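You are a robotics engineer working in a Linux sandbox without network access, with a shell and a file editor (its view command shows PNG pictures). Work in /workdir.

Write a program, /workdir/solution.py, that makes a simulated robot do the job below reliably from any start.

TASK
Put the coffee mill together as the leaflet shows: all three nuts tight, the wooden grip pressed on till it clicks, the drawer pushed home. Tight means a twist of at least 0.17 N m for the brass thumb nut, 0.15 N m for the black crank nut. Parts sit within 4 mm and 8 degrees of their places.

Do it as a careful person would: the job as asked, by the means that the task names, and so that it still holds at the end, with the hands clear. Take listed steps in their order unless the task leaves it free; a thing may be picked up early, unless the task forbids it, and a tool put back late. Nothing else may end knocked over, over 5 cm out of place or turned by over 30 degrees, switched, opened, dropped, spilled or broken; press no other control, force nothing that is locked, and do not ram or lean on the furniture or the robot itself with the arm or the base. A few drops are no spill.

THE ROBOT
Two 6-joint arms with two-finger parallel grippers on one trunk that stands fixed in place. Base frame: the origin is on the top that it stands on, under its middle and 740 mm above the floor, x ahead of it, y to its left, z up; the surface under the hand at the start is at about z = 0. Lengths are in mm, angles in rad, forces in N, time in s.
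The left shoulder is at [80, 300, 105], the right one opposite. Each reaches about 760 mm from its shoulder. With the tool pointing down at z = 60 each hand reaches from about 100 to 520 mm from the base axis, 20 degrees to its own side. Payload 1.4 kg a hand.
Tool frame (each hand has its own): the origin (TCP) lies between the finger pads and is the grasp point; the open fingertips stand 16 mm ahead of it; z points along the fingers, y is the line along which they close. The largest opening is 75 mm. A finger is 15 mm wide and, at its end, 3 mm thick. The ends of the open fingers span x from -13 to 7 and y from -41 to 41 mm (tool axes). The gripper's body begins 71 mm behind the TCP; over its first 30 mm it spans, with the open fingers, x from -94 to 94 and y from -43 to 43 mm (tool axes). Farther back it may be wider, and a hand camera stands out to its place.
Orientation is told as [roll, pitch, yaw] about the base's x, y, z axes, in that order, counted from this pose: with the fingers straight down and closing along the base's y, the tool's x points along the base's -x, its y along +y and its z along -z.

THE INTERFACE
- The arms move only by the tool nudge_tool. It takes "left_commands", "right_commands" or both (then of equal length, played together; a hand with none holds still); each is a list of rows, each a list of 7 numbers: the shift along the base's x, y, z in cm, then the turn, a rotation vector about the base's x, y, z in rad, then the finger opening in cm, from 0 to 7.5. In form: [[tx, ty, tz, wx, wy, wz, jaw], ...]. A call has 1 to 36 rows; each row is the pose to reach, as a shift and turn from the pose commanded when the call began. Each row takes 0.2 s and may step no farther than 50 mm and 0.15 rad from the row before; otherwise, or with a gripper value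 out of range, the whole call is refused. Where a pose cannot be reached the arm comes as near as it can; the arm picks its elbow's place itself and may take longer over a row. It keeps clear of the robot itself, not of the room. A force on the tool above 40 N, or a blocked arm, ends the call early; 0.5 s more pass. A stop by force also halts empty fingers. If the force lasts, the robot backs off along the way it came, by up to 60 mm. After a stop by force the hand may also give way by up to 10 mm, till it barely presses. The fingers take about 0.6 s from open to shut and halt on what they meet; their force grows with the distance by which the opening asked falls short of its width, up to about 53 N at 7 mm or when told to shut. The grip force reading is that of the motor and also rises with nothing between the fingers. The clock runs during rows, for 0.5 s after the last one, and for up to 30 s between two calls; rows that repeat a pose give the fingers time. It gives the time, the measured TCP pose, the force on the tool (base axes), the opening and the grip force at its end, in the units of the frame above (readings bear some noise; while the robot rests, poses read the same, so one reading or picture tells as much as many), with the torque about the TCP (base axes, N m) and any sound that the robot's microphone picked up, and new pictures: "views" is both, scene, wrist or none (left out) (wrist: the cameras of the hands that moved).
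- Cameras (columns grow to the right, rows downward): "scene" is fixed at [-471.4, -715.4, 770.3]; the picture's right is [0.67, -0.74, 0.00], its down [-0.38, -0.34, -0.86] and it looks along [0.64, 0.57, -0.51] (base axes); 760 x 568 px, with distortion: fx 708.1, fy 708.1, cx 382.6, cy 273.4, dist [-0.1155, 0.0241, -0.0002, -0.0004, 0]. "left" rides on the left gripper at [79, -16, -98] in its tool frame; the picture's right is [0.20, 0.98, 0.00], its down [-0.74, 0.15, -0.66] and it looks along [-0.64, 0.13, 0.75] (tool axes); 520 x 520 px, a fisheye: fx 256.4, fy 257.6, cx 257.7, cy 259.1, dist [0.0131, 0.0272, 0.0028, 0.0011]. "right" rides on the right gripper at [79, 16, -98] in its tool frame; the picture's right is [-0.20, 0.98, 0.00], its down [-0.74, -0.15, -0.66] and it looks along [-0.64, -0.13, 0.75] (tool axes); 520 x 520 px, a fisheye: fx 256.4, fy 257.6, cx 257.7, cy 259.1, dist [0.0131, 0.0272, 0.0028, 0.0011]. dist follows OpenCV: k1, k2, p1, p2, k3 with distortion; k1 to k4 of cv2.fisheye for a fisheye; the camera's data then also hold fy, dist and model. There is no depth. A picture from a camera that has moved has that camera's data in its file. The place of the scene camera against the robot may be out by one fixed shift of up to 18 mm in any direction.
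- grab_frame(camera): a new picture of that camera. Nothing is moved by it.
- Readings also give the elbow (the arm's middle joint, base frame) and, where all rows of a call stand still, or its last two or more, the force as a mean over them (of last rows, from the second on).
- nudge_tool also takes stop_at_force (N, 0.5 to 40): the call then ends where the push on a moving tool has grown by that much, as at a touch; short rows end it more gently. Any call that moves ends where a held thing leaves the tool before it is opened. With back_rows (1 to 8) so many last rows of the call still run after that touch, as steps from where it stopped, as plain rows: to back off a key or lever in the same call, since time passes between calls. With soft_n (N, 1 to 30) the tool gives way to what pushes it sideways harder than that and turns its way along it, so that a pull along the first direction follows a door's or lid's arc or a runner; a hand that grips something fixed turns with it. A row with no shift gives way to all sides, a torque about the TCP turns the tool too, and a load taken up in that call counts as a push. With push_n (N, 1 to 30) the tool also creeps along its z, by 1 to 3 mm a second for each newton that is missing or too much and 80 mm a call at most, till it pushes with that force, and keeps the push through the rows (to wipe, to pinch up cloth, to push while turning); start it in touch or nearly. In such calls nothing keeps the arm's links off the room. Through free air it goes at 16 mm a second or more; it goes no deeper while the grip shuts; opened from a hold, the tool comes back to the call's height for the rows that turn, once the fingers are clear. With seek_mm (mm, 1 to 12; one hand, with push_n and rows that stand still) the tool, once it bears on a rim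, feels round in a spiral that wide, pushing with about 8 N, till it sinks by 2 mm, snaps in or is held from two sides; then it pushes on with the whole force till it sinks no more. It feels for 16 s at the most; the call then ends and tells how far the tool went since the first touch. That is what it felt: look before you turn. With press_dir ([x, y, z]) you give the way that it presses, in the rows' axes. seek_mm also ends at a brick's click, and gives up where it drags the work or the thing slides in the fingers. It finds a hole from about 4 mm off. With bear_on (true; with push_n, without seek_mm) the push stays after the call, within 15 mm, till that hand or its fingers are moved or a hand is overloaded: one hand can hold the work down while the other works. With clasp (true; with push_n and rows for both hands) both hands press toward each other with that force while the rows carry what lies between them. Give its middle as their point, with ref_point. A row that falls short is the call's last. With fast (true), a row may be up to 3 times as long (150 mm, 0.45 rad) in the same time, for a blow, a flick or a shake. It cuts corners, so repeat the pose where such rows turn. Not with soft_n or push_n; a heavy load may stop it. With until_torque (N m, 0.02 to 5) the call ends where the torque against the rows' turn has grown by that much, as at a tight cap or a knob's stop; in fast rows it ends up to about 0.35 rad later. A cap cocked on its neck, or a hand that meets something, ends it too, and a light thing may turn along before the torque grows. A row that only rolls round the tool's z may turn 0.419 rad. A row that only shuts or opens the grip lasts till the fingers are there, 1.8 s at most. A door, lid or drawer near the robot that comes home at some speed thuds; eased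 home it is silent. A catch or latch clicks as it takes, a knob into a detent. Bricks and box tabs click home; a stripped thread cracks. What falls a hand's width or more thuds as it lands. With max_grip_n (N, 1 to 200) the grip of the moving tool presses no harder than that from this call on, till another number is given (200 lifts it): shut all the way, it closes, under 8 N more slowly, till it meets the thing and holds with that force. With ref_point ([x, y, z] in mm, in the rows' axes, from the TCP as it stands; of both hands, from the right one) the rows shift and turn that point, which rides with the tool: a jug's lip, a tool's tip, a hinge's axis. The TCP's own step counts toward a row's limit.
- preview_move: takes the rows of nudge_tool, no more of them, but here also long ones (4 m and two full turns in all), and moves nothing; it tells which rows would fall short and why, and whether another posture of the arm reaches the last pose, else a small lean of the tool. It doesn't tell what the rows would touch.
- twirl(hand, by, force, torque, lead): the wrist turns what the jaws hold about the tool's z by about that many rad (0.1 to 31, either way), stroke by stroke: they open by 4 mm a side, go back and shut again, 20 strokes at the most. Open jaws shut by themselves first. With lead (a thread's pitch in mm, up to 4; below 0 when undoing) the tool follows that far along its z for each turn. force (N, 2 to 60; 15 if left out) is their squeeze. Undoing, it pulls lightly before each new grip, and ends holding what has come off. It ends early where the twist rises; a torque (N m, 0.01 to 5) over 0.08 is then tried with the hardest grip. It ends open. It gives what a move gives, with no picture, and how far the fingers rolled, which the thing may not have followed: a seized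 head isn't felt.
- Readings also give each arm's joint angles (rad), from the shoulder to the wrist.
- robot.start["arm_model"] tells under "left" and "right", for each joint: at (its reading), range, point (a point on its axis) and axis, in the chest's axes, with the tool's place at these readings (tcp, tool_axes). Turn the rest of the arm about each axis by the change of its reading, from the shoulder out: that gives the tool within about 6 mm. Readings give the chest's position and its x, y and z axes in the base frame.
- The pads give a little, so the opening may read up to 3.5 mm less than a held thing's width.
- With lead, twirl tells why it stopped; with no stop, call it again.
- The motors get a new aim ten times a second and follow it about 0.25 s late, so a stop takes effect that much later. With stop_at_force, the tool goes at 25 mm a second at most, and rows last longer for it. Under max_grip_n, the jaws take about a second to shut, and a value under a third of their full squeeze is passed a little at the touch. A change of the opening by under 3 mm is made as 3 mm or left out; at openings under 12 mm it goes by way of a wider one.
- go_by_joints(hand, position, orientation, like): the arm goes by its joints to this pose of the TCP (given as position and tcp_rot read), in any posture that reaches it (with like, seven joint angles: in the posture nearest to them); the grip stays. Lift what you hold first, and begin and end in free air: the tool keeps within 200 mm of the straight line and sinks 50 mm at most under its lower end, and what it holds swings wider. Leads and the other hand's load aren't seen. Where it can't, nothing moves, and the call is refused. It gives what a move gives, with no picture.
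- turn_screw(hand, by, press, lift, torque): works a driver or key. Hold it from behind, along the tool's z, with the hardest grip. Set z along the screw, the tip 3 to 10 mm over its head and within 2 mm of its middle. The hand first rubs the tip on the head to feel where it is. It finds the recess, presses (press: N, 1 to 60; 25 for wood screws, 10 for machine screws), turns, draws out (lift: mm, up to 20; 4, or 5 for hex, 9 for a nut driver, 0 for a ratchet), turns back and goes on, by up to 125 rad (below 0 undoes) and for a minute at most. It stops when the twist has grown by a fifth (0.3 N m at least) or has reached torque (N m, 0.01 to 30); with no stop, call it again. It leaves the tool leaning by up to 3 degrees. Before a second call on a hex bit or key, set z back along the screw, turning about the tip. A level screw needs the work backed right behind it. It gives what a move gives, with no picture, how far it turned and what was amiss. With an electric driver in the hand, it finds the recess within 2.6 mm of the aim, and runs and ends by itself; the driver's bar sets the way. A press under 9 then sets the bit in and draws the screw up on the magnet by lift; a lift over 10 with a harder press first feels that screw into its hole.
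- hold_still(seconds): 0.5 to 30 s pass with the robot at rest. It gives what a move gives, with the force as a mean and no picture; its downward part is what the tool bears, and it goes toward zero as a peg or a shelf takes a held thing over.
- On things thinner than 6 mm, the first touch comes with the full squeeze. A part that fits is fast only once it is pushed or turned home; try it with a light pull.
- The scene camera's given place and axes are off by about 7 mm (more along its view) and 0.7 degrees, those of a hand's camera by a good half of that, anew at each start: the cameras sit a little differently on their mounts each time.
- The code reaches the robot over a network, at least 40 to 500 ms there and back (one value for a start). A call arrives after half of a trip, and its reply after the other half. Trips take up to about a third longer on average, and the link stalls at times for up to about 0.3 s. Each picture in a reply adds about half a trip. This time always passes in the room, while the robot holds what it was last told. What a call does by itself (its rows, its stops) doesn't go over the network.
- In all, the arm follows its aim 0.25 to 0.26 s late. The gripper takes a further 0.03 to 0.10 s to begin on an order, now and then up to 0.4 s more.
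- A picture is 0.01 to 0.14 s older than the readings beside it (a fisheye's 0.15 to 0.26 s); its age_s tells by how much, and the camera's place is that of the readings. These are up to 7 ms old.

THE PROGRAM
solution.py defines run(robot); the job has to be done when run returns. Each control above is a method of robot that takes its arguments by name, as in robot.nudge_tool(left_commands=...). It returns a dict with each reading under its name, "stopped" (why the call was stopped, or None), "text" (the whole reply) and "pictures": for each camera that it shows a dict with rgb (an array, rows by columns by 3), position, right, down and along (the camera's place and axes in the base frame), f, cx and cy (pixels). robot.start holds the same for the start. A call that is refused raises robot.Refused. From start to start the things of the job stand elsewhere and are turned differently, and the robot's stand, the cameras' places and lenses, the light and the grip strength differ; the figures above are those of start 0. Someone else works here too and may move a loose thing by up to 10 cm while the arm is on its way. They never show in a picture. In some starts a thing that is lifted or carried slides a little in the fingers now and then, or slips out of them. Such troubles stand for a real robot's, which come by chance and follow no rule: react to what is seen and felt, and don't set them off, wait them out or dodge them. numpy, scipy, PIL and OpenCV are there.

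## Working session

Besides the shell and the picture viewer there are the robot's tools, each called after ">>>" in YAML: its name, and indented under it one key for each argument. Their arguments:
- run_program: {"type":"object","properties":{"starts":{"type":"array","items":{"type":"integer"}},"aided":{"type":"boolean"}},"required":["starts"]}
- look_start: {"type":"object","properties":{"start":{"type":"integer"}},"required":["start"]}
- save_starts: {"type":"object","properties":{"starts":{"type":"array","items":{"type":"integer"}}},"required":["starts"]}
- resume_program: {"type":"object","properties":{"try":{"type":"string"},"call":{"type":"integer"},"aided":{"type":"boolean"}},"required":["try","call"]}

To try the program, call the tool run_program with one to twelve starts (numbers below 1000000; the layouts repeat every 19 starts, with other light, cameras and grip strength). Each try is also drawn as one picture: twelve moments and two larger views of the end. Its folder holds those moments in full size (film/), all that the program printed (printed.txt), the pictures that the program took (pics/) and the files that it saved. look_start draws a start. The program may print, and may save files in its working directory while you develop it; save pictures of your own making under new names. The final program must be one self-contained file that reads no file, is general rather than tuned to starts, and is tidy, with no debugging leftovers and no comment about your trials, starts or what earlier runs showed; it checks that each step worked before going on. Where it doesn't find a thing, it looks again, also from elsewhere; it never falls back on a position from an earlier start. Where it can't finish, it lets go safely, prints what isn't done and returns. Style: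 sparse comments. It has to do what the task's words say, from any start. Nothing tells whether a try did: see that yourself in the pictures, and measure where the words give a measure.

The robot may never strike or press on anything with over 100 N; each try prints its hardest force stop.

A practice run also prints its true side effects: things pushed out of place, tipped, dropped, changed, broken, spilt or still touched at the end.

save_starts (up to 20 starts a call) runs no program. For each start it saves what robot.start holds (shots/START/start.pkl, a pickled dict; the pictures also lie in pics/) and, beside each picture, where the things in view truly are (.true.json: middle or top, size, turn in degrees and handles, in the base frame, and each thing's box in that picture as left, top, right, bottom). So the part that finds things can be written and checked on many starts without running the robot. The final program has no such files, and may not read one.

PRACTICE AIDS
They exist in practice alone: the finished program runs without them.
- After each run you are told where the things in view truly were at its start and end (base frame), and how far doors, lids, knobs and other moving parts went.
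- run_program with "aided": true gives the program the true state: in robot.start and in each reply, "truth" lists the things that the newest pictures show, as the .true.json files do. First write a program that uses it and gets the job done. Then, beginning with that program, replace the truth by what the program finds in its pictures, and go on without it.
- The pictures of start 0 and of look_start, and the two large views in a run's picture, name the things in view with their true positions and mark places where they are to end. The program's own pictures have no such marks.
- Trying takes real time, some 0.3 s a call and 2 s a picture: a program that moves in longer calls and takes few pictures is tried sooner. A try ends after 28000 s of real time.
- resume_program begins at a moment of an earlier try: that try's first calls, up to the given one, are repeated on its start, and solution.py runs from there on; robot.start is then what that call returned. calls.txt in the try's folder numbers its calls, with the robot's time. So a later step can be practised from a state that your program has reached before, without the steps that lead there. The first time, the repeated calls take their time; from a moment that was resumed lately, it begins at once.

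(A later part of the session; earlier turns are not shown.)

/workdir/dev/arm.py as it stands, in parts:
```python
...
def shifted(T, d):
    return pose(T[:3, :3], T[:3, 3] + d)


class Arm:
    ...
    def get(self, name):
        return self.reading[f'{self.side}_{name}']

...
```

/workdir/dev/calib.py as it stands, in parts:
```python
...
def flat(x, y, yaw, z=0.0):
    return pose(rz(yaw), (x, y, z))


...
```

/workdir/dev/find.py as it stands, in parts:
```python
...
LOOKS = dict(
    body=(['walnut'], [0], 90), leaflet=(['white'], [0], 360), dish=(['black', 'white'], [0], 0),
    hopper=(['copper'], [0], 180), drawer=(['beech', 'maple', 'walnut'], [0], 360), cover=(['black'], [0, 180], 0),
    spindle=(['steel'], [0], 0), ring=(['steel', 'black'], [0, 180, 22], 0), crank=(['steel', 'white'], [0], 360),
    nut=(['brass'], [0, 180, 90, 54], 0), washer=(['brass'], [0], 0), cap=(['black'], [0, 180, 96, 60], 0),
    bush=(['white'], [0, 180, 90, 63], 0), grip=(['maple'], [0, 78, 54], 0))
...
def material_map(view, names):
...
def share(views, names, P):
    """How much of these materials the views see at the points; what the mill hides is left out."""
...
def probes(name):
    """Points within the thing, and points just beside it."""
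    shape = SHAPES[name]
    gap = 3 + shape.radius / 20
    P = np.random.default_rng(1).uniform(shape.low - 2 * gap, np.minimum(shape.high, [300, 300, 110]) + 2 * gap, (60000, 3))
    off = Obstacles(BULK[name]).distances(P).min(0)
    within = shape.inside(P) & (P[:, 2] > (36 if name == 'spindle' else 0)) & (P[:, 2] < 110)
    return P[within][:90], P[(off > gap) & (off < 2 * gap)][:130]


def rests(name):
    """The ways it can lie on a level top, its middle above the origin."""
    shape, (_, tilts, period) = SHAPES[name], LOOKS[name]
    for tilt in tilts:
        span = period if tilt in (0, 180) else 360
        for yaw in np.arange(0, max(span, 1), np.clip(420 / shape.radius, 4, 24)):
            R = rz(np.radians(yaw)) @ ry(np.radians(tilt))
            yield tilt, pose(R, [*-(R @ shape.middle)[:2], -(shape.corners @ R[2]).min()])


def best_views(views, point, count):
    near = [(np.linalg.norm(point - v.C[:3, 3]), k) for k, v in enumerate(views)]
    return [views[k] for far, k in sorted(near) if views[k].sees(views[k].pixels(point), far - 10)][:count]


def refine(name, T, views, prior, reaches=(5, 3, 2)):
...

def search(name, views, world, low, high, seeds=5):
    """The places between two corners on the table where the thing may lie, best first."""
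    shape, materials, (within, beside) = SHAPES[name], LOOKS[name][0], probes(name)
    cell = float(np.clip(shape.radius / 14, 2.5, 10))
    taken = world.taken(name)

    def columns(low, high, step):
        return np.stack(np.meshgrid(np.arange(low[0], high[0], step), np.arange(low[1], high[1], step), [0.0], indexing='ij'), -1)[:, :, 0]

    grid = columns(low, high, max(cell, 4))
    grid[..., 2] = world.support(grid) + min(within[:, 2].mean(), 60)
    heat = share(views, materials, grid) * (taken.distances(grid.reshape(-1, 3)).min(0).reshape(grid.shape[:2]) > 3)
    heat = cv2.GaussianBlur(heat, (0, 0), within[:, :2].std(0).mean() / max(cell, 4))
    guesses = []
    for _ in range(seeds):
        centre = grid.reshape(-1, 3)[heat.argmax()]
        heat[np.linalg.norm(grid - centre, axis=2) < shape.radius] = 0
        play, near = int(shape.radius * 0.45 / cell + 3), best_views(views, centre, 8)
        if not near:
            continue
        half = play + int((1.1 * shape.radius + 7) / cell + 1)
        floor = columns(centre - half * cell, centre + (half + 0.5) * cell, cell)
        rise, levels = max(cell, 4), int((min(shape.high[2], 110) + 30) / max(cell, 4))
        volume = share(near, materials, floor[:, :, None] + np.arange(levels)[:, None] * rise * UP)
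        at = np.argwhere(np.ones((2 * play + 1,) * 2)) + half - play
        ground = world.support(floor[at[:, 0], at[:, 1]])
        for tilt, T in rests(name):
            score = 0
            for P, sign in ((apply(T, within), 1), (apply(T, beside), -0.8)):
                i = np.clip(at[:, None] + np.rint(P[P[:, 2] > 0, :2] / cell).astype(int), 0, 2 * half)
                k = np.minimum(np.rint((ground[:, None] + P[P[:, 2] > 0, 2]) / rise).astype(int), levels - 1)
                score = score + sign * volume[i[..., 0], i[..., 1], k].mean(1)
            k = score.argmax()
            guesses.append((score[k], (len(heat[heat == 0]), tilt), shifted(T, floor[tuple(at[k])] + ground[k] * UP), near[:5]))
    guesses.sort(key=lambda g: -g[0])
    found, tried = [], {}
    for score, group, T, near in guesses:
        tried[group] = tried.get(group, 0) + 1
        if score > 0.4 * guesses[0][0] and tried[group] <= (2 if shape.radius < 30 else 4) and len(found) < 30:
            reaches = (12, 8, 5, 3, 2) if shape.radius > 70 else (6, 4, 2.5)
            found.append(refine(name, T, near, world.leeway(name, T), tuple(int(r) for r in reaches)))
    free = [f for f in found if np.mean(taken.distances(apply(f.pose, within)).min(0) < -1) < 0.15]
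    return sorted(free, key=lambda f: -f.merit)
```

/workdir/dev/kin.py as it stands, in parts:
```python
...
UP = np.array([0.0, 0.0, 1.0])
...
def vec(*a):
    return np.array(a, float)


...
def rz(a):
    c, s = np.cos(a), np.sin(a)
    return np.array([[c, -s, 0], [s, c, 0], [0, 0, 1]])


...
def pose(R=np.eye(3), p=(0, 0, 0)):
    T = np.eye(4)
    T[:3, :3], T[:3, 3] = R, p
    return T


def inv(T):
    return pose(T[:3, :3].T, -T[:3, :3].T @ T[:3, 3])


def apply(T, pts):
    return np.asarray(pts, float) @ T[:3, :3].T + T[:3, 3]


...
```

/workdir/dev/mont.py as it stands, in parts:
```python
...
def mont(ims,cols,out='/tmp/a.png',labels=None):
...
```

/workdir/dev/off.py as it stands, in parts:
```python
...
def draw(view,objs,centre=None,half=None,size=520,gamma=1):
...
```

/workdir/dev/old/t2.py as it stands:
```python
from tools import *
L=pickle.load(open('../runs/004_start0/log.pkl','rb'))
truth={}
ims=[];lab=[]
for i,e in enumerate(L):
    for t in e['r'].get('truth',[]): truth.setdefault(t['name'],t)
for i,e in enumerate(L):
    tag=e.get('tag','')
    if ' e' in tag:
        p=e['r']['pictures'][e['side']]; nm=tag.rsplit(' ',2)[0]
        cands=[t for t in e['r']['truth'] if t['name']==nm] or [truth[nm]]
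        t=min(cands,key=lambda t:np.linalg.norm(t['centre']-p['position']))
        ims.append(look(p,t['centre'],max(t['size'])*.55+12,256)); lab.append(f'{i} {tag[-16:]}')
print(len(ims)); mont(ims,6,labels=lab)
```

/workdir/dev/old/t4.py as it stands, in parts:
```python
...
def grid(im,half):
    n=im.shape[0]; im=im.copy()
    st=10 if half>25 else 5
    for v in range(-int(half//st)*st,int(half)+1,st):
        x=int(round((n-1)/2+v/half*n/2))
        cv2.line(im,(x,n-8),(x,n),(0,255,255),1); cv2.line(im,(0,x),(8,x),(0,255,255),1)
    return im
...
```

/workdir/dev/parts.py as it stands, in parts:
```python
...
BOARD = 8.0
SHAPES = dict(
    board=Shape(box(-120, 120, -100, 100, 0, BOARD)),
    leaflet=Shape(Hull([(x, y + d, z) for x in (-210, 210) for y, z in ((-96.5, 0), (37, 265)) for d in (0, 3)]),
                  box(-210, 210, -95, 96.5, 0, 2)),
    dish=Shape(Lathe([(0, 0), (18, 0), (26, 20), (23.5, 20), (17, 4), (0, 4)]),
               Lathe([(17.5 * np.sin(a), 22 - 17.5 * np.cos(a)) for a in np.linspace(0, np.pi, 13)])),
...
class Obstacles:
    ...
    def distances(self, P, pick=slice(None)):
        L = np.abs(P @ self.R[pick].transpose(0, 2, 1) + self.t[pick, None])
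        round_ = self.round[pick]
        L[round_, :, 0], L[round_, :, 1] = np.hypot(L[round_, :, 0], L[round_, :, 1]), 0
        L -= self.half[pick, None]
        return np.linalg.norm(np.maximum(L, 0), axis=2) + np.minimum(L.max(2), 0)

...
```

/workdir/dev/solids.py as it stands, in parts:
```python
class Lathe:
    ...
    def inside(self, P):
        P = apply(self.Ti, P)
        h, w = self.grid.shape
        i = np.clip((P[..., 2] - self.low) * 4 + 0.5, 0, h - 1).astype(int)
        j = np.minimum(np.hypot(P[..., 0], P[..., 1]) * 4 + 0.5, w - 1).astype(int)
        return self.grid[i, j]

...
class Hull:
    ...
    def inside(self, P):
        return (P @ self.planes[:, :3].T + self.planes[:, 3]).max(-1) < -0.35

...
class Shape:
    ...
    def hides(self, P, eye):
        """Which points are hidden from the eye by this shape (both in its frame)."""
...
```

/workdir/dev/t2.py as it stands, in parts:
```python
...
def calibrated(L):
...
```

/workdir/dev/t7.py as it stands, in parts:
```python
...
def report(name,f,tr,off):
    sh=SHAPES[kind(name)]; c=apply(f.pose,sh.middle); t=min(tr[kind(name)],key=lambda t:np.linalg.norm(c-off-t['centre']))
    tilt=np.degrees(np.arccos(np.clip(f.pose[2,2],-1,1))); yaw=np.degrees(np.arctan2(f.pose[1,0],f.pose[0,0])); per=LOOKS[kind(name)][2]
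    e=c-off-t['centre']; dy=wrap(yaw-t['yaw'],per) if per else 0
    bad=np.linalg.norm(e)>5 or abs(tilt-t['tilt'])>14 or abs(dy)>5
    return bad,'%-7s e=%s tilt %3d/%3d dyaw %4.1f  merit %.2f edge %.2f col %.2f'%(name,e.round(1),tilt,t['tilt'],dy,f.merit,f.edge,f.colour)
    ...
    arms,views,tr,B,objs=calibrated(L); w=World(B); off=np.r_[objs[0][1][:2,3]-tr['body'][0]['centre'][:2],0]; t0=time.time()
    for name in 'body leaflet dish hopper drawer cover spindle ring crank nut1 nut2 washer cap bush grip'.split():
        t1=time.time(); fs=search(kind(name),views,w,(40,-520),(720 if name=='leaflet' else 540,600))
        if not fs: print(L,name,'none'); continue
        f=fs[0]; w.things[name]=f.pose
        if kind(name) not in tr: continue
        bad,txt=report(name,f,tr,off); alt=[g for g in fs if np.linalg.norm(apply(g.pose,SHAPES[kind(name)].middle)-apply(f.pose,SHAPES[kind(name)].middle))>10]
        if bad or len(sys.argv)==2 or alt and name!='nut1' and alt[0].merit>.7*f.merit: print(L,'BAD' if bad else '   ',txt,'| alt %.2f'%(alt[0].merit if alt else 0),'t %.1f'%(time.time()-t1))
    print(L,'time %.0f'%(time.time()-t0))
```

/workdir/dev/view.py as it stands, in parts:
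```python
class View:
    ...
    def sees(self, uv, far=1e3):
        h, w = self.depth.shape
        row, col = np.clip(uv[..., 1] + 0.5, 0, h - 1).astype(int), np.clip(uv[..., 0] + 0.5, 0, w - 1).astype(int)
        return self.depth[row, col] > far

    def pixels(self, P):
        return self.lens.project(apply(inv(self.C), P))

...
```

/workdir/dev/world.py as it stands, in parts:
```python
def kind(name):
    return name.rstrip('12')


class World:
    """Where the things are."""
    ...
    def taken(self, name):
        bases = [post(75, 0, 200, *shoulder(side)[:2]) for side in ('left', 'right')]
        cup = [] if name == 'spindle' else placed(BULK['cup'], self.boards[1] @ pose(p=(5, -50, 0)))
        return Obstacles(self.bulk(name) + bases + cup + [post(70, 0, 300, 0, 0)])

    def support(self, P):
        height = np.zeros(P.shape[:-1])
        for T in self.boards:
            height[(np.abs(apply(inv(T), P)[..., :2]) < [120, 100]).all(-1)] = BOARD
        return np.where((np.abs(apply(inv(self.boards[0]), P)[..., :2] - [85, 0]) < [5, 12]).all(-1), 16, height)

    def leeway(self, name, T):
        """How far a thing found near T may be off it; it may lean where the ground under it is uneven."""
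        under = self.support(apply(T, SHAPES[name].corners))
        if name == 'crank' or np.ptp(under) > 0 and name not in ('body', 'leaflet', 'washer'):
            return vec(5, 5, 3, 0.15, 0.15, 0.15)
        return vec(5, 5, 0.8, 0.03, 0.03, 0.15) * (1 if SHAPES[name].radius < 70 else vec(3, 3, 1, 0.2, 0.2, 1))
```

```bash
cd /workdir/dev; python - <<'E'
s=open('find.py').read()
s=s.replace('''    heat = share(views, materials, grid) * (taken.distances(grid.reshape(-1, 3)).min(0).reshape(grid.shape[:2]) > 3)
    heat = cv2.GaussianBlur(heat, (0, 0), within[:, :2].std(0).mean() / max(cell, 4))
    guesses = []
    for _ in range(seeds):
        centre = grid.reshape(-1, 3)[heat.argmax()]
        heat[np.linalg.norm(grid - centre, axis=2) < shape.radius] = 0
''','''    heat, blur = share(views, materials, grid), 0.7 * within[:, :2].std(0).min() / max(cell, 4)
    heat = cv2.GaussianBlur(heat, (0, 0), blur) - cv2.GaussianBlur(heat, (0, 0), 2.5 * blur + 1) * (shape.radius < 100)
    heat *= taken.distances(grid.reshape(-1, 3)).min(0).reshape(grid.shape[:2]) > 3
    guesses, hottest = [], heat.max()
    for seed in range(seeds):
        if heat.max() <= 0.25 * hottest:
            break
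        centre = grid.reshape(-1, 3)[heat.argmax()]
        heat[np.linalg.norm(grid - centre, axis=2) < 0.8 * shape.radius] = 0
''')
s=s.replace("(len(heat[heat == 0]), tilt)","(seed, tilt)").replace("seeds=5","seeds=8")
s=s.replace("play, near = int(shape.radius * 0.45 / cell + 3)","play, near = int(shape.radius * (0.8 if name == 'crank' else 0.45) / cell + 3)")
s=s.replace("score > 0.4 * guesses[0][0] and tried[group] <= (2 if shape.radius < 30 else 4) and len(found) < 30","score > 0.5 * guesses[0][0] and tried[group] <= (2 if shape.radius < 30 else 3) and len(found) < 900 / shape.radius")
open('find.py','w').write(s)
E
sed -i "s/body leaflet dish hopper drawer cover spindle ring crank nut1 nut2 washer cap bush grip/body leaflet hopper drawer cover dish spindle ring crank washer nut1 nut2 cap bush grip/" t7.py
export OMP_NUM_THREADS=1; (python t7.py 15 0 1 2 3 4 5 6 7 8 > /tmp/o1 2>&1 &  python t7.py 9 10 11 12 13 14 16 17 18 > /tmp/o2 2>&1; wait); cat /tmp/o1 /tmp/o2
```

```text
15 BAD leaflet e=[   4.9 -132.9    1. ] tilt   0/  0 dyaw 80.8  merit -1.72 edge 0.10 col 0.45 | alt -2.11 t 2.0
15 BAD dish    e=[-2.3 -2.7  9.9] tilt   3/  0 dyaw  0.0  merit 2.97 edge 0.39 col 0.58 | alt -1.29 t 1.1
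15 BAD spindle e=[ 80.2 158.7  -8.4] tilt   3/  0 dyaw  0.0  merit -0.39 edge 0.16 col 0.18 | alt -0.46 t 1.4
15 time 40
0 BAD leaflet e=[109.1  33.   -2.2] tilt   0/  0 dyaw 72.0  merit -1.62 edge 0.10 col 0.45 | alt -1.67 t 3.5
0 BAD dish    e=[ 2.4 -2.2  9.5] tilt   2/  0 dyaw  0.0  merit 3.72 edge 0.39 col 0.68 | alt -1.52 t 1.2
0 time 45
1 BAD leaflet e=[-381.8 -734.8   -0.1] tilt   0/  0 dyaw 178.6  merit -0.28 edge 0.18 col 0.31 | alt -1.48 t 4.3
1 BAD dish    e=[ 1.3 -3.7  9.2] tilt   3/  0 dyaw  0.0  merit 6.25 edge 0.48 col 0.78 | alt -1.01 t 1.2
1 BAD cap     e=[ 3.5 -2.7 -0.4] tilt  58/ 96 dyaw  0.0  merit 2.89 edge 0.41 col 0.80 | alt 0.17 t 1.7
1 time 42
2 BAD leaflet e=[-397.8 -833.3    0.2] tilt   0/  0 dyaw 176.3  merit 0.47 edge 0.24 col 0.29 | alt -1.35 t 3.2
2 BAD drawer  e=[16.9  0.1  1.1] tilt   0/  0 dyaw -179.4  merit 5.76 edge 0.40 col 0.61 | alt 0.90 t 3.2
2 BAD dish    e=[ 1.8 -3.   9.9] tilt   1/  0 dyaw  0.0  merit 5.83 edge 0.46 col 0.77 | alt -0.82 t 0.9
2 BAD spindle e=[-33.3  55.1  -0.5] tilt   1/  0 dyaw  0.0  merit -0.64 edge 0.12 col 0.17 | alt -0.65 t 1.1
2 time 34
3 BAD leaflet e=[-107.4  101.4   -0.4] tilt   0/  0 dyaw 135.9  merit -2.25 edge 0.05 col 0.37 | alt -2.26 t 3.0
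3 BAD dish    e=[ 4.7 -2.1  9.4] tilt   2/  0 dyaw  0.0  merit 5.77 edge 0.47 col 0.71 | alt -0.80 t 1.2
3 BAD spindle e=[ 7.  -0.2 -1.9] tilt   2/  0 dyaw  0.0  merit -0.52 edge 0.16 col 0.33 | alt -0.67 t 1.7
3 BAD bush    e=[301.2 470.5  -5.7] tilt  89/  0 dyaw  0.0  merit 0.27 edge 0.22 col 0.47 | alt 0.15 t 2.2
3 time 37
4 BAD leaflet e=[-429.6 -835.7    0.4] tilt   0/  0 dyaw -177.4  merit -0.44 edge 0.16 col 0.25 | alt -1.71 t 4.3
4 BAD dish    e=[ 2.8 -2.9 10. ] tilt   2/  0 dyaw  0.0  merit 4.94 edge 0.43 col 0.74 | alt -2.01 t 0.9
4 BAD spindle e=[ -4.5 -10.5  -0.3] tilt   1/  0 dyaw  0.0  merit -0.33 edge 0.18 col 0.46 | alt -1.33 t 1.3
4 time 45
5 BAD leaflet e=[  35.1 -110.6   -0.9] tilt   0/  0 dyaw 90.9  merit -1.61 edge 0.11 col 0.45 | alt -2.32 t 2.6
5 BAD dish    e=[ 1.6 -2.2  9.4] tilt   3/  0 dyaw  0.0  merit 6.34 edge 0.48 col 0.77 | alt -1.23 t 0.9
5 BAD spindle e=[ -5.6 -10.8  -1.1] tilt   1/  0 dyaw  0.0  merit -0.65 edge 0.16 col 0.41 | alt -0.91 t 1.1
5 time 31
6 BAD leaflet e=[-269.2 -696.2    0.1] tilt   0/  0 dyaw -92.2  merit 2.53 edge 0.40 col 0.53 | alt 0.40 t 4.3
6 BAD dish    e=[-2.6 -2.4 10.4] tilt   4/  0 dyaw  0.0  merit 5.26 edge 0.46 col 0.75 | alt -0.75 t 1.1
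6 time 39
7 BAD leaflet e=[-358.2 -768.6   -0.8] tilt   0/  0 dyaw 165.8  merit -2.37 edge 0.04 col 0.39 | alt -2.52 t 2.9
7 BAD dish    e=[ 5.8 -3.   6.9] tilt   1/  0 dyaw  0.0  merit 3.21 edge 0.39 col 0.69 | alt -0.92 t 0.8
7 BAD ring    e=[  36. -283.    7.] tilt  24/ 21 dyaw  0.0  merit -0.52 edge 0.17 col 0.57 | alt -0.57 t 1.9
7 BAD bush    e=[ 0.1  1.8 -2.8] tilt   0/ 90 dyaw  0.0  merit 0.25 edge 0.23 col 0.37 | alt 0.00 t 2.9
7 time 34
8 BAD leaflet e=[ 1.7 89.5  0.2] tilt   0/  0 dyaw -0.2  merit 1.86 edge 0.34 col 0.42 | alt -0.93 t 2.6
8 BAD dish    e=[-1.5 -3.8  9.8] tilt   3/  0 dyaw  0.0  merit 5.98 edge 0.48 col 0.71 | alt -0.78 t 1.2
8 BAD nut2    e=[ 3.3 -1.9 -3.1] tilt   0/ 90 dyaw  0.0  merit 1.53 edge 0.32 col 0.65 | alt 1.19 t 2.5
8 time 38
9 BAD leaflet e=[106.7 123.4   0. ] tilt   0/  0 dyaw 90.4  merit 0.80 edge 0.25 col 0.44 | alt 0.25 t 4.4
9 BAD drawer  e=[23.5 -0.7  1.6] tilt   0/  0 dyaw -179.3  merit 5.64 edge 0.42 col 0.60 | alt 1.48 t 4.5
9 BAD dish    e=[ 0.4 -3.4 10. ] tilt   1/  0 dyaw  0.0  merit 5.16 edge 0.42 col 0.77 | alt -0.66 t 1.4
9 BAD spindle e=[  0.7 -11.4  -0.9] tilt   1/  0 dyaw  0.0  merit 0.14 edge 0.21 col 0.46 | alt -1.09 t 1.6
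9 time 45
10 BAD leaflet e=[21.2 -5.2 -0.2] tilt   0/  0 dyaw 75.8  merit -1.73 edge 0.11 col 0.45 | alt -1.82 t 3.5
10 BAD dish    e=[ 0.7 -0.9  9.6] tilt   1/  0 dyaw  0.0  merit 2.77 edge 0.37 col 0.57 | alt -0.84 t 1.0
10 BAD spindle e=[ 77.2 163.4  -9. ] tilt   4/  0 dyaw  0.0  merit -0.52 edge 0.15 col 0.25 | alt -0.64 t 1.3
10 time 37
11 BAD leaflet e=[-282.1 -600.3    0.4] tilt   0/  0 dyaw -99.3  merit 2.27 edge 0.39 col 0.52 | alt -2.19 t 3.2
11 BAD drawer  e=[18.5  0.9  1.4] tilt   0/  0 dyaw -179.1  merit 1.87 edge 0.27 col 0.62 | alt 1.74 t 3.3
11 BAD dish    e=[-2.2 -2.2  9.6] tilt   4/  0 dyaw  0.0  merit 4.82 edge 0.44 col 0.75 | alt -1.34 t 0.9
11 time 35
12 BAD leaflet e=[-365.  -755.1   -0.1] tilt   0/  0 dyaw -135.0  merit -1.85 edge 0.09 col 0.54 | alt -1.94 t 4.1
12 BAD drawer  e=[18.   0.7  0. ] tilt   0/  0 dyaw -179.6  merit 4.16 edge 0.38 col 0.53 | alt -0.53 t 3.9
12 BAD dish    e=[ 1.4 -5.1  8.9] tilt   1/  0 dyaw  0.0  merit 5.53 edge 0.45 col 0.78 | alt -1.24 t 0.7
12 BAD ring    e=[  20.5 -341.3    5.1] tilt  20/  0 dyaw  0.0  merit 0.04 edge 0.20 col 0.55 | alt -0.28 t 1.7
12 time 37
13 BAD leaflet e=[-444.1 -800.9    0.4] tilt   0/  0 dyaw -174.6  merit -0.60 edge 0.15 col 0.26 | alt -2.05 t 2.9
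13 BAD dish    e=[-0.3 -4.  10.5] tilt   4/  0 dyaw  0.0  merit 4.73 edge 0.42 col 0.77 | alt -0.92 t 1.4
13 BAD spindle e=[ -6.6 -11.4  -1.5] tilt   1/  0 dyaw  0.0  merit -0.50 edge 0.17 col 0.37 | alt -0.53 t 1.5
13 BAD ring    e=[   9.  -280.9   -7.2] tilt 168/  0 dyaw  0.0  merit 1.31 edge 0.29 col 0.63 | alt 0.03 t 2.6
13 time 37
14 BAD leaflet e=[-298.  -626.5    0.2] tilt   0/  0 dyaw -86.9  merit 2.15 edge 0.37 col 0.51 | alt 2.04 t 2.4
14 BAD dish    e=[-0.8 -2.5  9.2] tilt   4/  0 dyaw  0.0  merit 4.83 edge 0.44 col 0.75 | alt -1.36 t 1.1
14 BAD spindle e=[-6.6 -7.7 -1.3] tilt   4/  0 dyaw  0.0  merit -0.33 edge 0.17 col 0.52 | alt -0.62 t 1.3
14 time 35
16 BAD leaflet e=[-412.5 -854.2   -0. ] tilt   0/  0 dyaw 179.0  merit 0.53 edge 0.24 col 0.28 | alt 0.29 t 2.9
16 BAD dish    e=[ 0.3 -3.2  9.7] tilt   3/  0 dyaw  0.0  merit 6.54 edge 0.49 col 0.77 | alt -0.94 t 0.9
16 BAD spindle e=[ 92.  169.7  -9.8] tilt   3/  0 dyaw  0.0  merit -0.75 edge 0.12 col 0.23 | alt -1.18 t 1.2
16 time 31
17 BAD leaflet e=[-280.6 -812.6   -0.2] tilt   0/  0 dyaw -89.9  merit 2.57 edge 0.40 col 0.53 | alt 2.18 t 2.8
17 BAD dish    e=[ 2.1 -2.  11. ] tilt   3/  0 dyaw  0.0  merit 5.29 edge 0.44 col 0.77 | alt -1.73 t 0.9
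17 BAD ring    e=[  68.7 -345.1    5.9] tilt  26/  0 dyaw  0.0  merit 0.57 edge 0.24 col 0.54 | alt 0.25 t 2.3
17 time 31
18 BAD leaflet e=[-440.  -837.2    0.5] tilt   0/  0 dyaw -173.7  merit -0.55 edge 0.15 col 0.27 | alt -1.91 t 3.3
18 BAD dish    e=[ 1.3 -2.6 10.2] tilt   4/  0 dyaw  0.0  merit 4.90 edge 0.43 col 0.76 | alt -0.53 t 1.3
18 BAD spindle e=[ -4.1 -11.   -1.6] tilt   0/  0 dyaw  0.0  merit -0.67 edge 0.16 col 0.42 | alt -0.71 t 1.5
18 time 43
```

```bash
cd /workdir/dev; cat > t8.py <<'E'
from t2 import *
ims=[]
PAL=dict(table=(60,120,60),board=(170,210,230),beech=(40,120,180),maple=(0,160,255),walnut=(20,40,110),copper=(0,0,255),brass=(0,255,255),black=(0,0,0),steel=(255,120,0),white=(255,255,255))
for L,k in((12,'ring'),(17,'ring'),(3,'bush'),(7,'bush'),(13,'spindle')):
    arms,views,tr,B,objs=calibrated(L); c=np.array(tr[k][0]['centre'])+np.r_[objs[0][1][:2,3]-tr['body'][0]['centre'][:2],0]
    for v in (best_views(views,c,4)*2)[:4]:
        ims.append(draw(v,[],c,50,200)); m=sum(material_map(v,[n])[...,None]*np.array(p) for n,p in PAL.items()); v.rgb[:368]=m[...,::-1]; ims.append(draw(v,[],c,50,200))
mont(ims,8)
E
python t8.py
```

```text
(no output)
```

View /tmp/a.png

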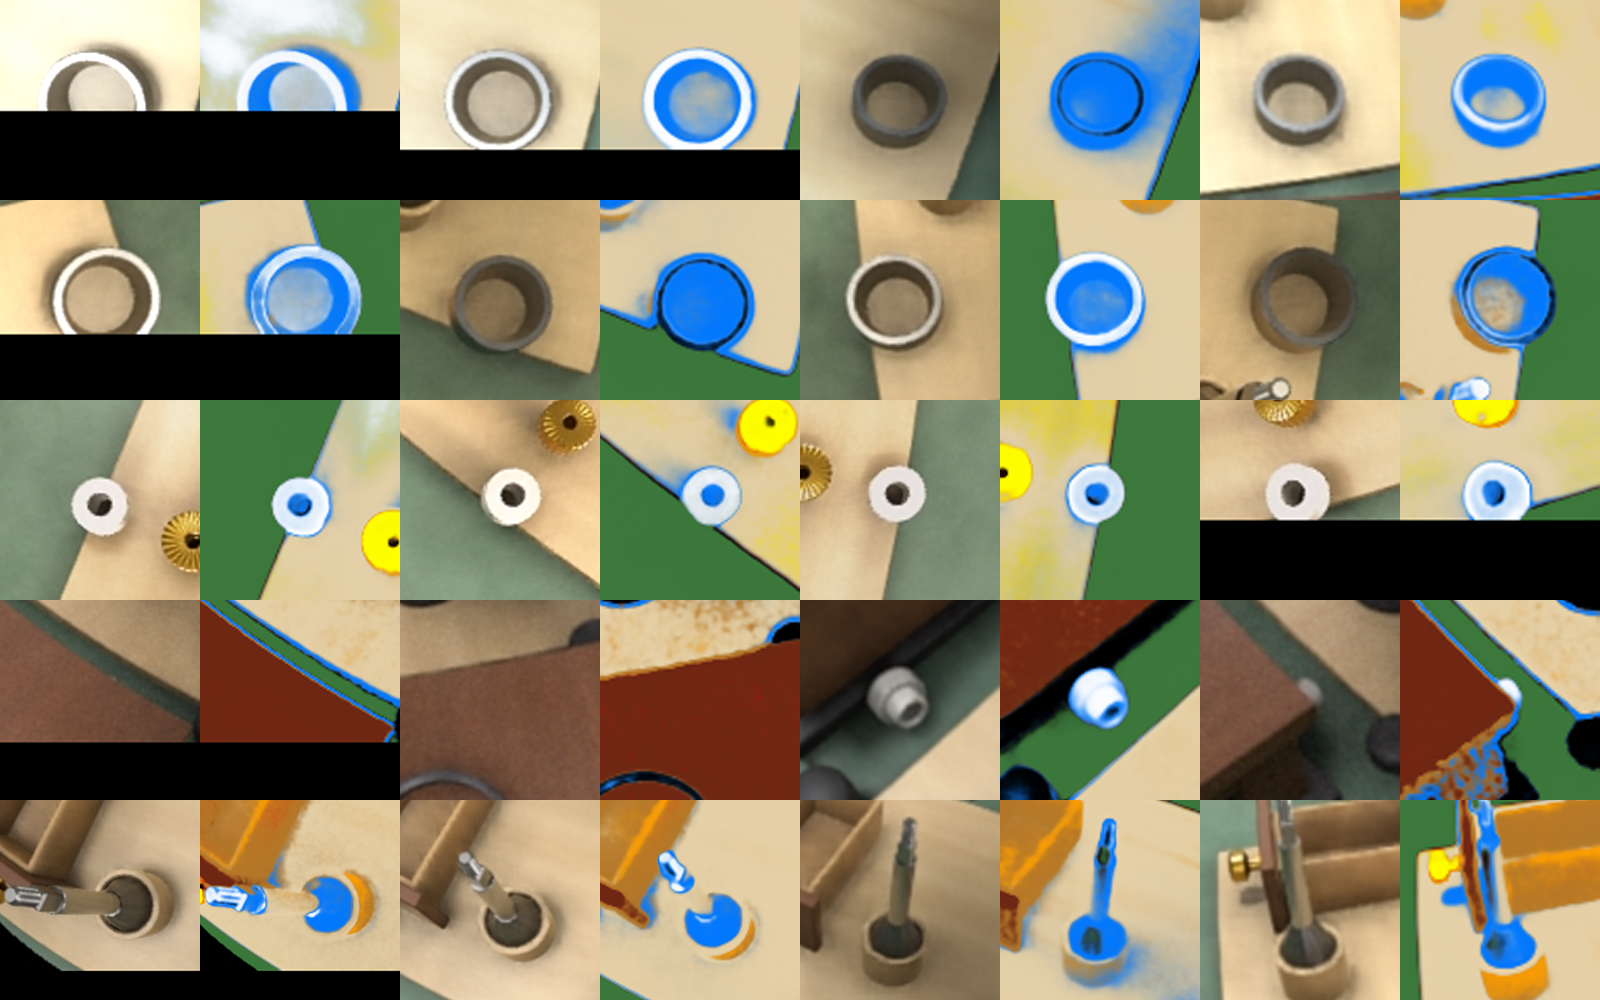

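```bash
cd /workdir/dev; python - <<'E'
s=open('find.py').read()
s=s.replace("ring=(['steel', 'black'], [0, 180, 22], 0)","ring=(['steel', 'black', 'white'], [0, 180, 22], 0)")
s=s.replace("spindle=(['steel'], [0], 0)","spindle=(['steel', 'black', 'white'], [0], 0)")
s=s.replace("within = shape.inside(P) & (P[:, 2] > (36 if name == 'spindle' else 0)) & (P[:, 2] < 110)","within = shape.inside(P) & (P[:, 2] < 110)")
s=s.replace('''    return [views[k] for far, k in sorted(near) if views[k].sees(views[k].pixels(point), far - 10)][:count]
''','''    return [views[k] for far, k in sorted(near) if views[k].sees(views[k].pixels(point), far - 10)
            and not any(shape.hides(apply(inv(views[k].C @ U), [point]), inv(U)[:3, 3])[0] for shape, U in views[k].screens)][:count]
''')
a=s.index('def search(')
s=s[:a]+'''def columns(low, high, step):
    return np.stack(np.meshgrid(np.arange(low[0], high[0], step), np.arange(low[1], high[1], step), [0.0], indexing='ij'), -1)[:, :, 0]


def hot_spots(name, views, world, low, high, count):
    """Places that have more of the thing's colour than their surroundings."""
    radius, within = SHAPES[name].radius, probes(name)[0]
    cell = max(radius / 14, 4)
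    grid = columns(low, high, cell)
    grid[..., 2] = world.support(grid) + within[:, 2].mean()
    heat, blur = share(views, LOOKS[name][0], grid), 0.7 * within[:, :2].std(0).min() / cell
    heat = cv2.GaussianBlur(heat, (0, 0), blur) - cv2.GaussianBlur(heat, (0, 0), 2.5 * blur + 1) * (radius < 100)
    heat *= world.taken(name).distances(grid.reshape(-1, 3)).min(0).reshape(heat.shape) > 3
    spots, least = [], 0.25 * heat.max()
    while len(spots) < count and heat.max() > least:
        spots.append(grid.reshape(-1, 3)[heat.argmax()])
        heat[np.linalg.norm(grid - spots[-1], axis=2) < 0.8 * radius] = 0
    return spots


def guesses_at(name, views, world, centre):
    """Resting poses near a spot, rated by colour: the best of each tilt and heading."""
    shape, (within, beside) = SHAPES[name], probes(name)
    cell = float(np.clip(shape.radius / 14, 2.5, 10))
    play = int(shape.radius * (0.8 if name == 'crank' else 0.45) / cell + 3)
    half, rise = play + int((1.1 * shape.radius + 7) / cell + 1), max(cell, 4)
    floor = columns(centre - half * cell, centre + (half + 0.5) * cell, cell)
    heights = np.arange(0, min(shape.high[2], 110) + 30, rise)
    volume = share(views, LOOKS[name][0], floor[:, :, None] + heights[:, None] * UP)
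    at = np.argwhere(np.ones((2 * play + 1,) * 2)) + half - play
    ground, best = world.support(floor[at[:, 0], at[:, 1]]), {}
    for group, T in rests(name):
        score = 0
        for P, sign in ((apply(T, within), 1), (apply(T, beside), -0.8)):
            P = P[P[:, 2] > 0]
            i = np.clip(at[:, None] + np.rint(P[:, :2] / cell).astype(int), 0, 2 * half)
            k = np.minimum(np.rint((ground[:, None] + P[:, 2]) / rise).astype(int), len(heights) - 1)
            score = score + sign * volume[i[..., 0], i[..., 1], k].mean(1)
        k = score.argmax()
        if score[k] > best.get(group, (-1,))[0]:
            best[group] = score[k], shifted(T, floor[tuple(at[k])] + ground[k] * UP)
    return sorted(best.values(), key=lambda guess: -guess[0])


def search(name, views, world, low, high, hints=(), spots=10):
    """The poses between two corners on the table at which the thing may lie, best first."""
    shape, found = SHAPES[name], []
    reaches = (12, 8, 5, 3, 2) if shape.radius > 70 else (6, 4, 2)

    def tried(T, near):
        f = refine(name, T, near[:5], world.leeway(name, T), reaches)
        if np.mean(world.taken(name).distances(apply(f.pose, probes(name)[0])).min(0) < -1) < 0.15:
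            found.append(f)
        return f.edge

    for T in hints:
        near = best_views(views, apply(T, shape.middle), 5)
        if near:
            tried(T, near)
    for centre in hot_spots(name, views, world, low, high, spots):
        near = best_views(views, centre, 8)
        guesses = guesses_at(name, near, world, centre) if near else []
        best = 0
        for k, (score, T) in enumerate(guesses[:16]):
            if score > 0.1 and (k < 4 or best > 0.25):
                best = max(best, tried(T, near))
        if best > 0.5:
            break
    return sorted(found, key=lambda f: -f.merit)


def find_leaflet(views, world):
    """It stands beyond the boards, where the table's colour gives way to its white."""
    mid, cell = (world.boards[0][:3, 3] + world.boards[1][:3, 3]) / 2, 6.0
    grid = columns(mid + [60, -420, 0], mid + [420, 420, 0], cell)
    votes = (0.5 - share(views, ['table', 'board'], grid)).astype(np.float32)
    around, best = columns([-40 * cell] * 2, [40.5 * cell] * 2, cell), []
    for yaw in np.arange(-2.3, -0.8, 0.04):
        x, y, _ = np.moveaxis(around @ rz(yaw), -1, 0)
        under, about = (np.abs(x) < 210) & (np.abs(y - 20) < 20), (np.abs(x) < 240) & (np.abs(y) < 40)
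        score = cv2.filter2D(votes, -1, (2.0 * under - about).astype(np.float32) / about.sum(), borderType=cv2.BORDER_CONSTANT)
        best.append((score.max(), *grid.reshape(-1, 3)[score.argmax(), :2], yaw))
    score, *place = max(best)
    T = flat(*place) @ pose(p=(0, 96.5, 0))
    return refine('leaflet', T, best_views(views, apply(T, (0, -96, 20)), 10), vec(8, 8, 0.5, 0.003, 0.003, 0.04), (8, 5, 3))
'''
s=s.replace("            yield tilt, pose(R,","            yield (tilt, yaw // 90), pose(R,")
open('find.py','w').write(s)
s=open('t7.py').read()
s=s.replace("t1=time.time(); fs=search(kind(name),views,w,(40,-520),(720 if name=='leaflet' else 540,600))","""t1=time.time()
        fs=[find_leaflet(views,w)] if name=='leaflet' else search(kind(name),views,w,(40,w.boards[0][1,3]-(330 if name=='dish' else 230)),(540,w.boards[1][1,3]+180),[w.boards[1]@pose(p=(5,-50,8))] if name=='spindle' else [])
        if name=='body':
            for v in views: v.screens=[(SHAPES['body'],inv(v.C)@fs[0].pose)]""")
s=s.replace("if kind(name) not in tr: continue","if kind(name) not in tr: continue\n        if name=='dish': tr['dish'][0]['centre'][2]=20")
s=s.replace("    print(L,'time %.0f'%(time.time()-t0))","    print('(%d %.0fs)'%(L,time.time()-t0),end=' ')").replace("np.linalg.norm(e)>5","np.linalg.norm(e)>(8 if name in('dish','leaflet') else 5)")
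open('t7.py','w').write(s)
E
export OMP_NUM_THREADS=1; (python t7.py 15 0 1 2 3 4 5 6 7 8 > /tmp/o1 2>&1 &  python t7.py 9 10 11 12 13 14 16 17 18 > /tmp/o2 2>&1; wait); cat /tmp/o1 /tmp/o2 | head -40
```

```text
(15 22s) (0 33s) (1 22s) (2 34s) 3 BAD grip    e=[ 0.5 -1.3  3.4] tilt  56/ 78 dyaw  0.0  merit 2.61 edge 0.52 col 0.42 | alt 0.00 t 0.6
(3 19s) (4 32s) (5 26s) (6 21s) 7 BAD bush    e=[ 3.4  4.7 -1.6] tilt  62/ 90 dyaw  0.0  merit 1.91 edge 0.39 col 0.50 | alt 0.24 t 2.1
(7 34s) (8 25s) (9 20s) (10 23s) (11 39s) 12 BAD ring    e=[   9.6 -329.4    5.7] tilt  24/  0 dyaw  0.0  merit 0.02 edge 0.20 col 0.55 | alt -0.32 t 4.0
(12 33s) (13 41s) (14 36s) (16 19s) 17 BAD nut2    e=[-98.1 -72.    2.6] tilt 167/  0 dyaw  0.0  merit 0.62 edge 0.25 col 0.47 | alt 0.00 t 1.3
(17 31s) (18 28s) 
```

```bash
cd /workdir/dev; cat > t8.py <<'E'
from t2 import *
for L,k,j in((12,'ring',0),(17,'nut',1)):
    arms,views,tr,B,objs=calibrated(L); off=np.r_[objs[0][1][:2,3]-tr['body'][0]['centre'][:2],0]; print([t['centre'] for t in tr[k]]); c=np.array(tr[k][j]['centre'])+off
    w=World(B); w.things={n:T for n,T in objs if n!=k}
    sp=hot_spots(k,views,w,(40,w.boards[0][1,3]-230),(540,w.boards[1][1,3]+180),10); print(c,np.array(sp)[:,:2].astype(int).tolist())
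    s=min(sp,key=lambda s:np.linalg.norm(s-c)); near=best_views(views,s,8)
    for sc,T in guesses_at(k,near,w,s)[:5]:
        f=refine(k,T,near[:5],w.leeway(k,T),(6,4,2)); print('%.2f'%sc,T[:3,3],T[2,2].round(2),f.pose[:3,3],np.array(f[1:]))
E
python t8.py
```

```text
[[263.0, 319.0, 16.0]]
[255.15 322.38  16.  ] [[348, -64], [360, -260], [212, -104], [368, -72], [216, -84], [264, -28], [488, -44], [248, -8], [360, -280], [284, -24]]
0.44 [263.    -8.68   8.  ] 1.0 [261.81  -8.11   5.37] [-0.12  0.19  0.6 ]
0.42 [265.5  -11.18  24.  ] -1.0 [265.15  -7.81  22.36] [0.21 0.21 0.57]
0.41 [264.45 -13.37  16.13] 0.93 [260.72 -12.42  14.89] [-1.08  0.14  0.57]
0.39 [267.31  -6.07  16.13] 0.93 [266.32 -10.01  14.43] [0.02 0.2  0.55]
0.38 [263.81 -13.29  16.13] 0.93 [263.58 -13.37  14.09] [-1.29  0.12  0.56]
[[220.0, -102.0, 18.0], [379.0, -172.0, 18.0]]
[ 371.24 -170.6    18.  ] [[372, -173], [380, -165], [276, -245], [216, -105], [368, -161], [212, -93], [384, -177], [204, 394], [264, -241], [204, -109]]
0.72 [ 365.09 -174.31   13.87] 0.59 [ 365.82 -174.16   14.47] [0.82 0.26 0.79]
0.70 [ 365.74 -161.78   20.4 ] 0.0 [ 365.98 -161.64   22.58] [0.61 0.24 0.76]
0.69 [ 362.65 -171.23   20.4 ] 0.0 [ 360.37 -171.34   23.8 ] [0.91 0.26 0.76]
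0.69 [ 386.9  -167.16    5.87] 0.59 [ 383.25 -169.11   15.05] [2.19 0.37 0.81]
0.68 [ 372.79 -178.75   13.87] 0.59 [ 373.27 -181.76   13.05] [1.11 0.27 0.78]
```

```bash
cd /workdir/dev; cat > t8.py <<'E'
from t2 import *
ims=[]
PAL=dict(table=(60,120,60),board=(170,210,230),beech=(40,120,180),maple=(0,160,255),walnut=(20,40,110),copper=(0,0,255),brass=(0,255,255),black=(0,0,0),steel=(255,120,0),white=(255,255,255))
for L,k in((17,'nut'),):
    arms,views,tr,B,objs=calibrated(L); c=np.array(tr[k][1]['centre'])+np.r_[objs[0][1][:2,3]-tr['body'][0]['centre'][:2],0]
    for v in (best_views(views,c,4)*2)[:4]:
        ims.append(draw(v,[(SHAPES[n],T) for n,T in objs if n in('nut','crank')],c,50,200)); m=sum(material_map(v,[n])[...,None]*np.array(p) for n,p in PAL.items()); v.rgb[:368]=m[...,::-1]; ims.append(draw(v,[],c,50,200))
mont(ims,8)
E
python t8.py
```

```text
(no output)
```

View /tmp/a.png

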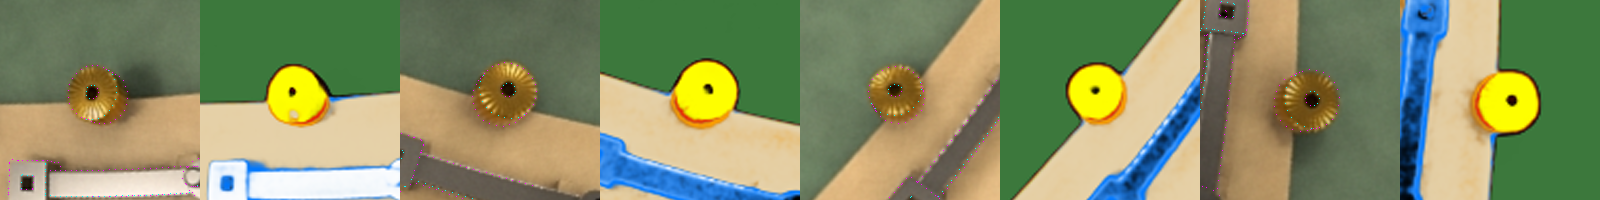

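```bash
cd /workdir/dev; python - <<'E'
s=open('find.py').read()
a,b=s.index('def hot_spots('),s.index('def guesses_at(')
s=s[:a]+'''def hot_spots(name, views, world, low, high, count):
    """Places where the thing's colour fills its footprint but not the surroundings."""
    radius, (within, beside) = SHAPES[name].radius, probes(name)
    cell = max(radius / 14, 4)
    grid = columns(low, high, cell)
    grid[..., 2] = world.support(grid) + within[:, 2].mean()
    free = world.taken(name).distances(grid.reshape(-1, 3)).min(0).reshape(grid.shape[:2]) > 2
    colour, heat = (share(views, LOOKS[name][0], grid) * free).astype(np.float32), 0
    bins = (np.arange(-int(radius / cell) - 4, int(radius / cell) + 6) - 0.5) * cell
    for _, T in rests(name):
        inner, outer = (np.histogram2d(*apply(T, P)[:, :2].T, bins)[0] for P in (within, beside))
        outer *= inner == 0
        kernel = cv2.GaussianBlur(inner / inner.sum() - outer / outer.sum(), (3, 3), 0.5)
        heat = np.maximum(heat, cv2.filter2D(colour, -1, kernel, borderType=cv2.BORDER_REPLICATE))
    spots, least = [], 0.25 * heat.max()
    while len(spots) < count and heat.max() > least:
        spots.append(grid.reshape(-1, 3)[heat.argmax()])
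        heat[np.linalg.norm((grid - spots[-1])[..., :2], axis=2) < 0.8 * radius] = 0
    return spots


'''+s[b:]
s=s.replace("play = int(shape.radius * (0.8 if name == 'crank' else 0.45) / cell + 3)","play = int(shape.radius * 0.3 / cell + 3)")
open('find.py','w').write(s)
s=open('world.py').read()
s=s.replace("< [120, 100]).all(-1)] = BOARD","< [124, 104]).all(-1)] = BOARD")
open('world.py','w').write(s)
E
export OMP_NUM_THREADS=1; (python t7.py 15 0 1 2 3 4 5 6 7 8 > /tmp/o1 2>&1 &  python t7.py 9 10 11 12 13 14 16 17 18 > /tmp/o2 2>&1; wait); cat /tmp/o1 /tmp/o2 | head -40
```

```text
(15 26s) (0 38s) (1 16s) (2 21s) 3 BAD bush    e=[117.6 639.3  -5.3] tilt  90/  0 dyaw  0.0  merit 0.03 edge 0.20 col 0.56 | alt 0.00 t 2.2
3 BAD grip    e=[ 0.5 -1.3  3.3] tilt  55/ 78 dyaw  0.0  merit 2.53 edge 0.51 col 0.42 | alt 0.00 t 0.6
(3 19s) (4 26s) (5 23s) (6 26s) 7 bush none
(7 32s) (8 33s) (9 22s) (10 22s) (11 34s) (12 31s) (13 44s) (14 26s) (16 15s) 17 nut2 none
(17 24s) (18 37s) 
```

```bash
cd /workdir/dev; cat > t8.py <<'E'
from t2 import *
for L,k,j in((3,'bush',0),(7,'bush',0),(17,'nut',0),(17,'nut',1)):
    arms,views,tr,B,objs=calibrated(L); off=np.r_[objs[0][1][:2,3]-tr['body'][0]['centre'][:2],0]; c=np.array(tr[k][j]['centre'])+off
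    w=World(B); w.things={n:T for n,T in objs if n!=k}; w.things['leaflet']=find_leaflet(views,w).pose
    for v in views: v.screens=[(SHAPES['body'],inv(v.C)@objs[0][1])]
    sp=hot_spots(k,views,w,(40,w.boards[0][1,3]-230),(540,w.boards[1][1,3]+180),10); print(c,np.array(sp)[:,:2].astype(int).tolist())
    s=min(sp,key=lambda s:np.linalg.norm(s-c)); near=best_views(views,s,8)
    for sc,T in guesses_at(k,near,w,s)[:3]:
        f=refine(k,T,near[:5],w.leeway(k,T),(6,4,2)); print('%.2f'%sc,T[:3,3],T[2,2].round(2),f.pose[:3,3],np.array(f[1:]))
E
python t8.py
```

```text
[ 182.01 -177.93   17.  ] [[464, -115], [468, 184], [296, 460], [464, -103], [464, -87], [464, -75], [468, 196], [468, 208], [468, 240], [496, 128]]
0.45 [ 474.   -120.41    0.  ] 1.0 [ 474.9  -117.2     0.16] [-0.55  0.16  0.64]
0.44 [ 469.23 -113.42    7.08] 0.45 [ 471.9  -117.35    6.99] [-0.85  0.12  0.49]
0.44 [ 464.78 -123.4     7.08] 0.45 [ 461.97 -123.6     7.13] [-0.92  0.13  0.61]
[296.58  84.08  12.  ] [[524, 171], [532, 107], [524, 215], [516, -16], [508, 39], [528, 183], [500, 143], [512, -28], [504, 91], [508, 27]]
0.32 [511.73  98.75   7.08] 0.45 [514.58  93.33   7.33] [-1.27  0.09  0.53]
0.31 [505.98 107.89  11.95] 0.0 [508.7  102.83  11.85] [-1.53  0.07  0.53]
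0.30 [514.77 109.07   7.08] 0.45 [515.43 106.56   7.24] [-1.44  0.07  0.54]
[ 212.24 -100.6    18.  ] [[372, -169], [212, -101], [272, -241], [376, -181], [384, -165], [216, -113], [216, -89], [388, -177], [200, 394], [268, -253]]
0.52 [218.28 -92.68  13.87] 0.59 [217.54 -92.34  13.65] [1.79 0.36 0.56]
0.50 [ 224.4  -105.8    13.87] 0.59 [ 222.84 -104.1    13.78] [1.18 0.3  0.57]
0.50 [ 226.15 -103.67   20.4 ] 0.0 [ 223.86 -105.29   20.59] [0.05 0.2  0.56]
[ 371.24 -170.6    18.  ] [[372, -169], [212, -101], [272, -241], [376, -181], [384, -165], [216, -113], [216, -89], [388, -177], [200, 394], [268, -253]]
0.77 [ 384.4  -173.8    13.87] 0.59 [ 382.46 -172.32   15.1 ] [2.38 0.36 0.82]
0.77 [ 384.4  -168.16   13.87] 0.59 [ 383.15 -169.47   15.58] [2.54 0.37 0.81]
0.75 [ 372.16 -179.42   13.87] 0.59 [ 370.57 -180.82   12.96] [0.91 0.26 0.78]
```

```bash
cd /workdir/dev; python - <<'E'
s=open('find.py').read()
s=s.replace('''    free = world.taken(name).distances(grid.reshape(-1, 3)).min(0).reshape(grid.shape[:2]) > 2
    colour, heat = (share(views, LOOKS[name][0], grid) * free).astype(np.float32), 0
''','''    colour, heat = share(views, LOOKS[name][0], grid).astype(np.float32), 0
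''')
s=s.replace('''    spots, least = [], 0.25 * heat.max()
''','''    heat *= world.taken(name).distances(grid.reshape(-1, 3)).min(0).reshape(heat.shape) > within[:, :2].std(0).min()
    spots, least = [], 0.2 * heat.max()
''')
s=s.replace('''        if np.mean(world.taken(name).distances(apply(f.pose, probes(name)[0])).min(0) < -1) < 0.15:
            found.append(f)
        return f.edge
''','''        if np.mean(world.taken(name).distances(apply(f.pose, probes(name)[0])).min(0) < -1) > 0.15:
            return 0
        found.append(f)
        return f.edge
''')
s=s.replace("    return sorted(best.values(), key=lambda guess: -guess[0])","    return sorted(best.values(), key=lambda guess: -guess[0] - 0.25 * (abs(guess[1][2, 2]) > 0.99))")
open('find.py','w').write(s)
E
export OMP_NUM_THREADS=1; (python t7.py 15 0 1 2 3 4 5 6 7 8 > /tmp/o1 2>&1 &  python t7.py 9 10 11 12 13 14 16 17 18 > /tmp/o2 2>&1; wait); cat /tmp/o1 /tmp/o2 | head -40
```

```text
(15 27s) (0 36s) (1 17s) (2 21s) 3 BAD grip    e=[ 0.5 -1.3  3.3] tilt  55/ 78 dyaw  0.0  merit 2.53 edge 0.51 col 0.42 | alt 0.00 t 0.7
(3 19s) (4 27s) (5 18s) (6 24s) 7 BAD bush    e=[ 3.4  4.8 -1.6] tilt  62/ 90 dyaw  0.0  merit 1.88 edge 0.39 col 0.50 | alt 0.60 t 2.9
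(7 33s) (8 33s) (9 22s) (10 27s) (11 41s) (12 25s) (13 33s) (14 25s) (16 14s) (17 24s) (18 35s) 
```

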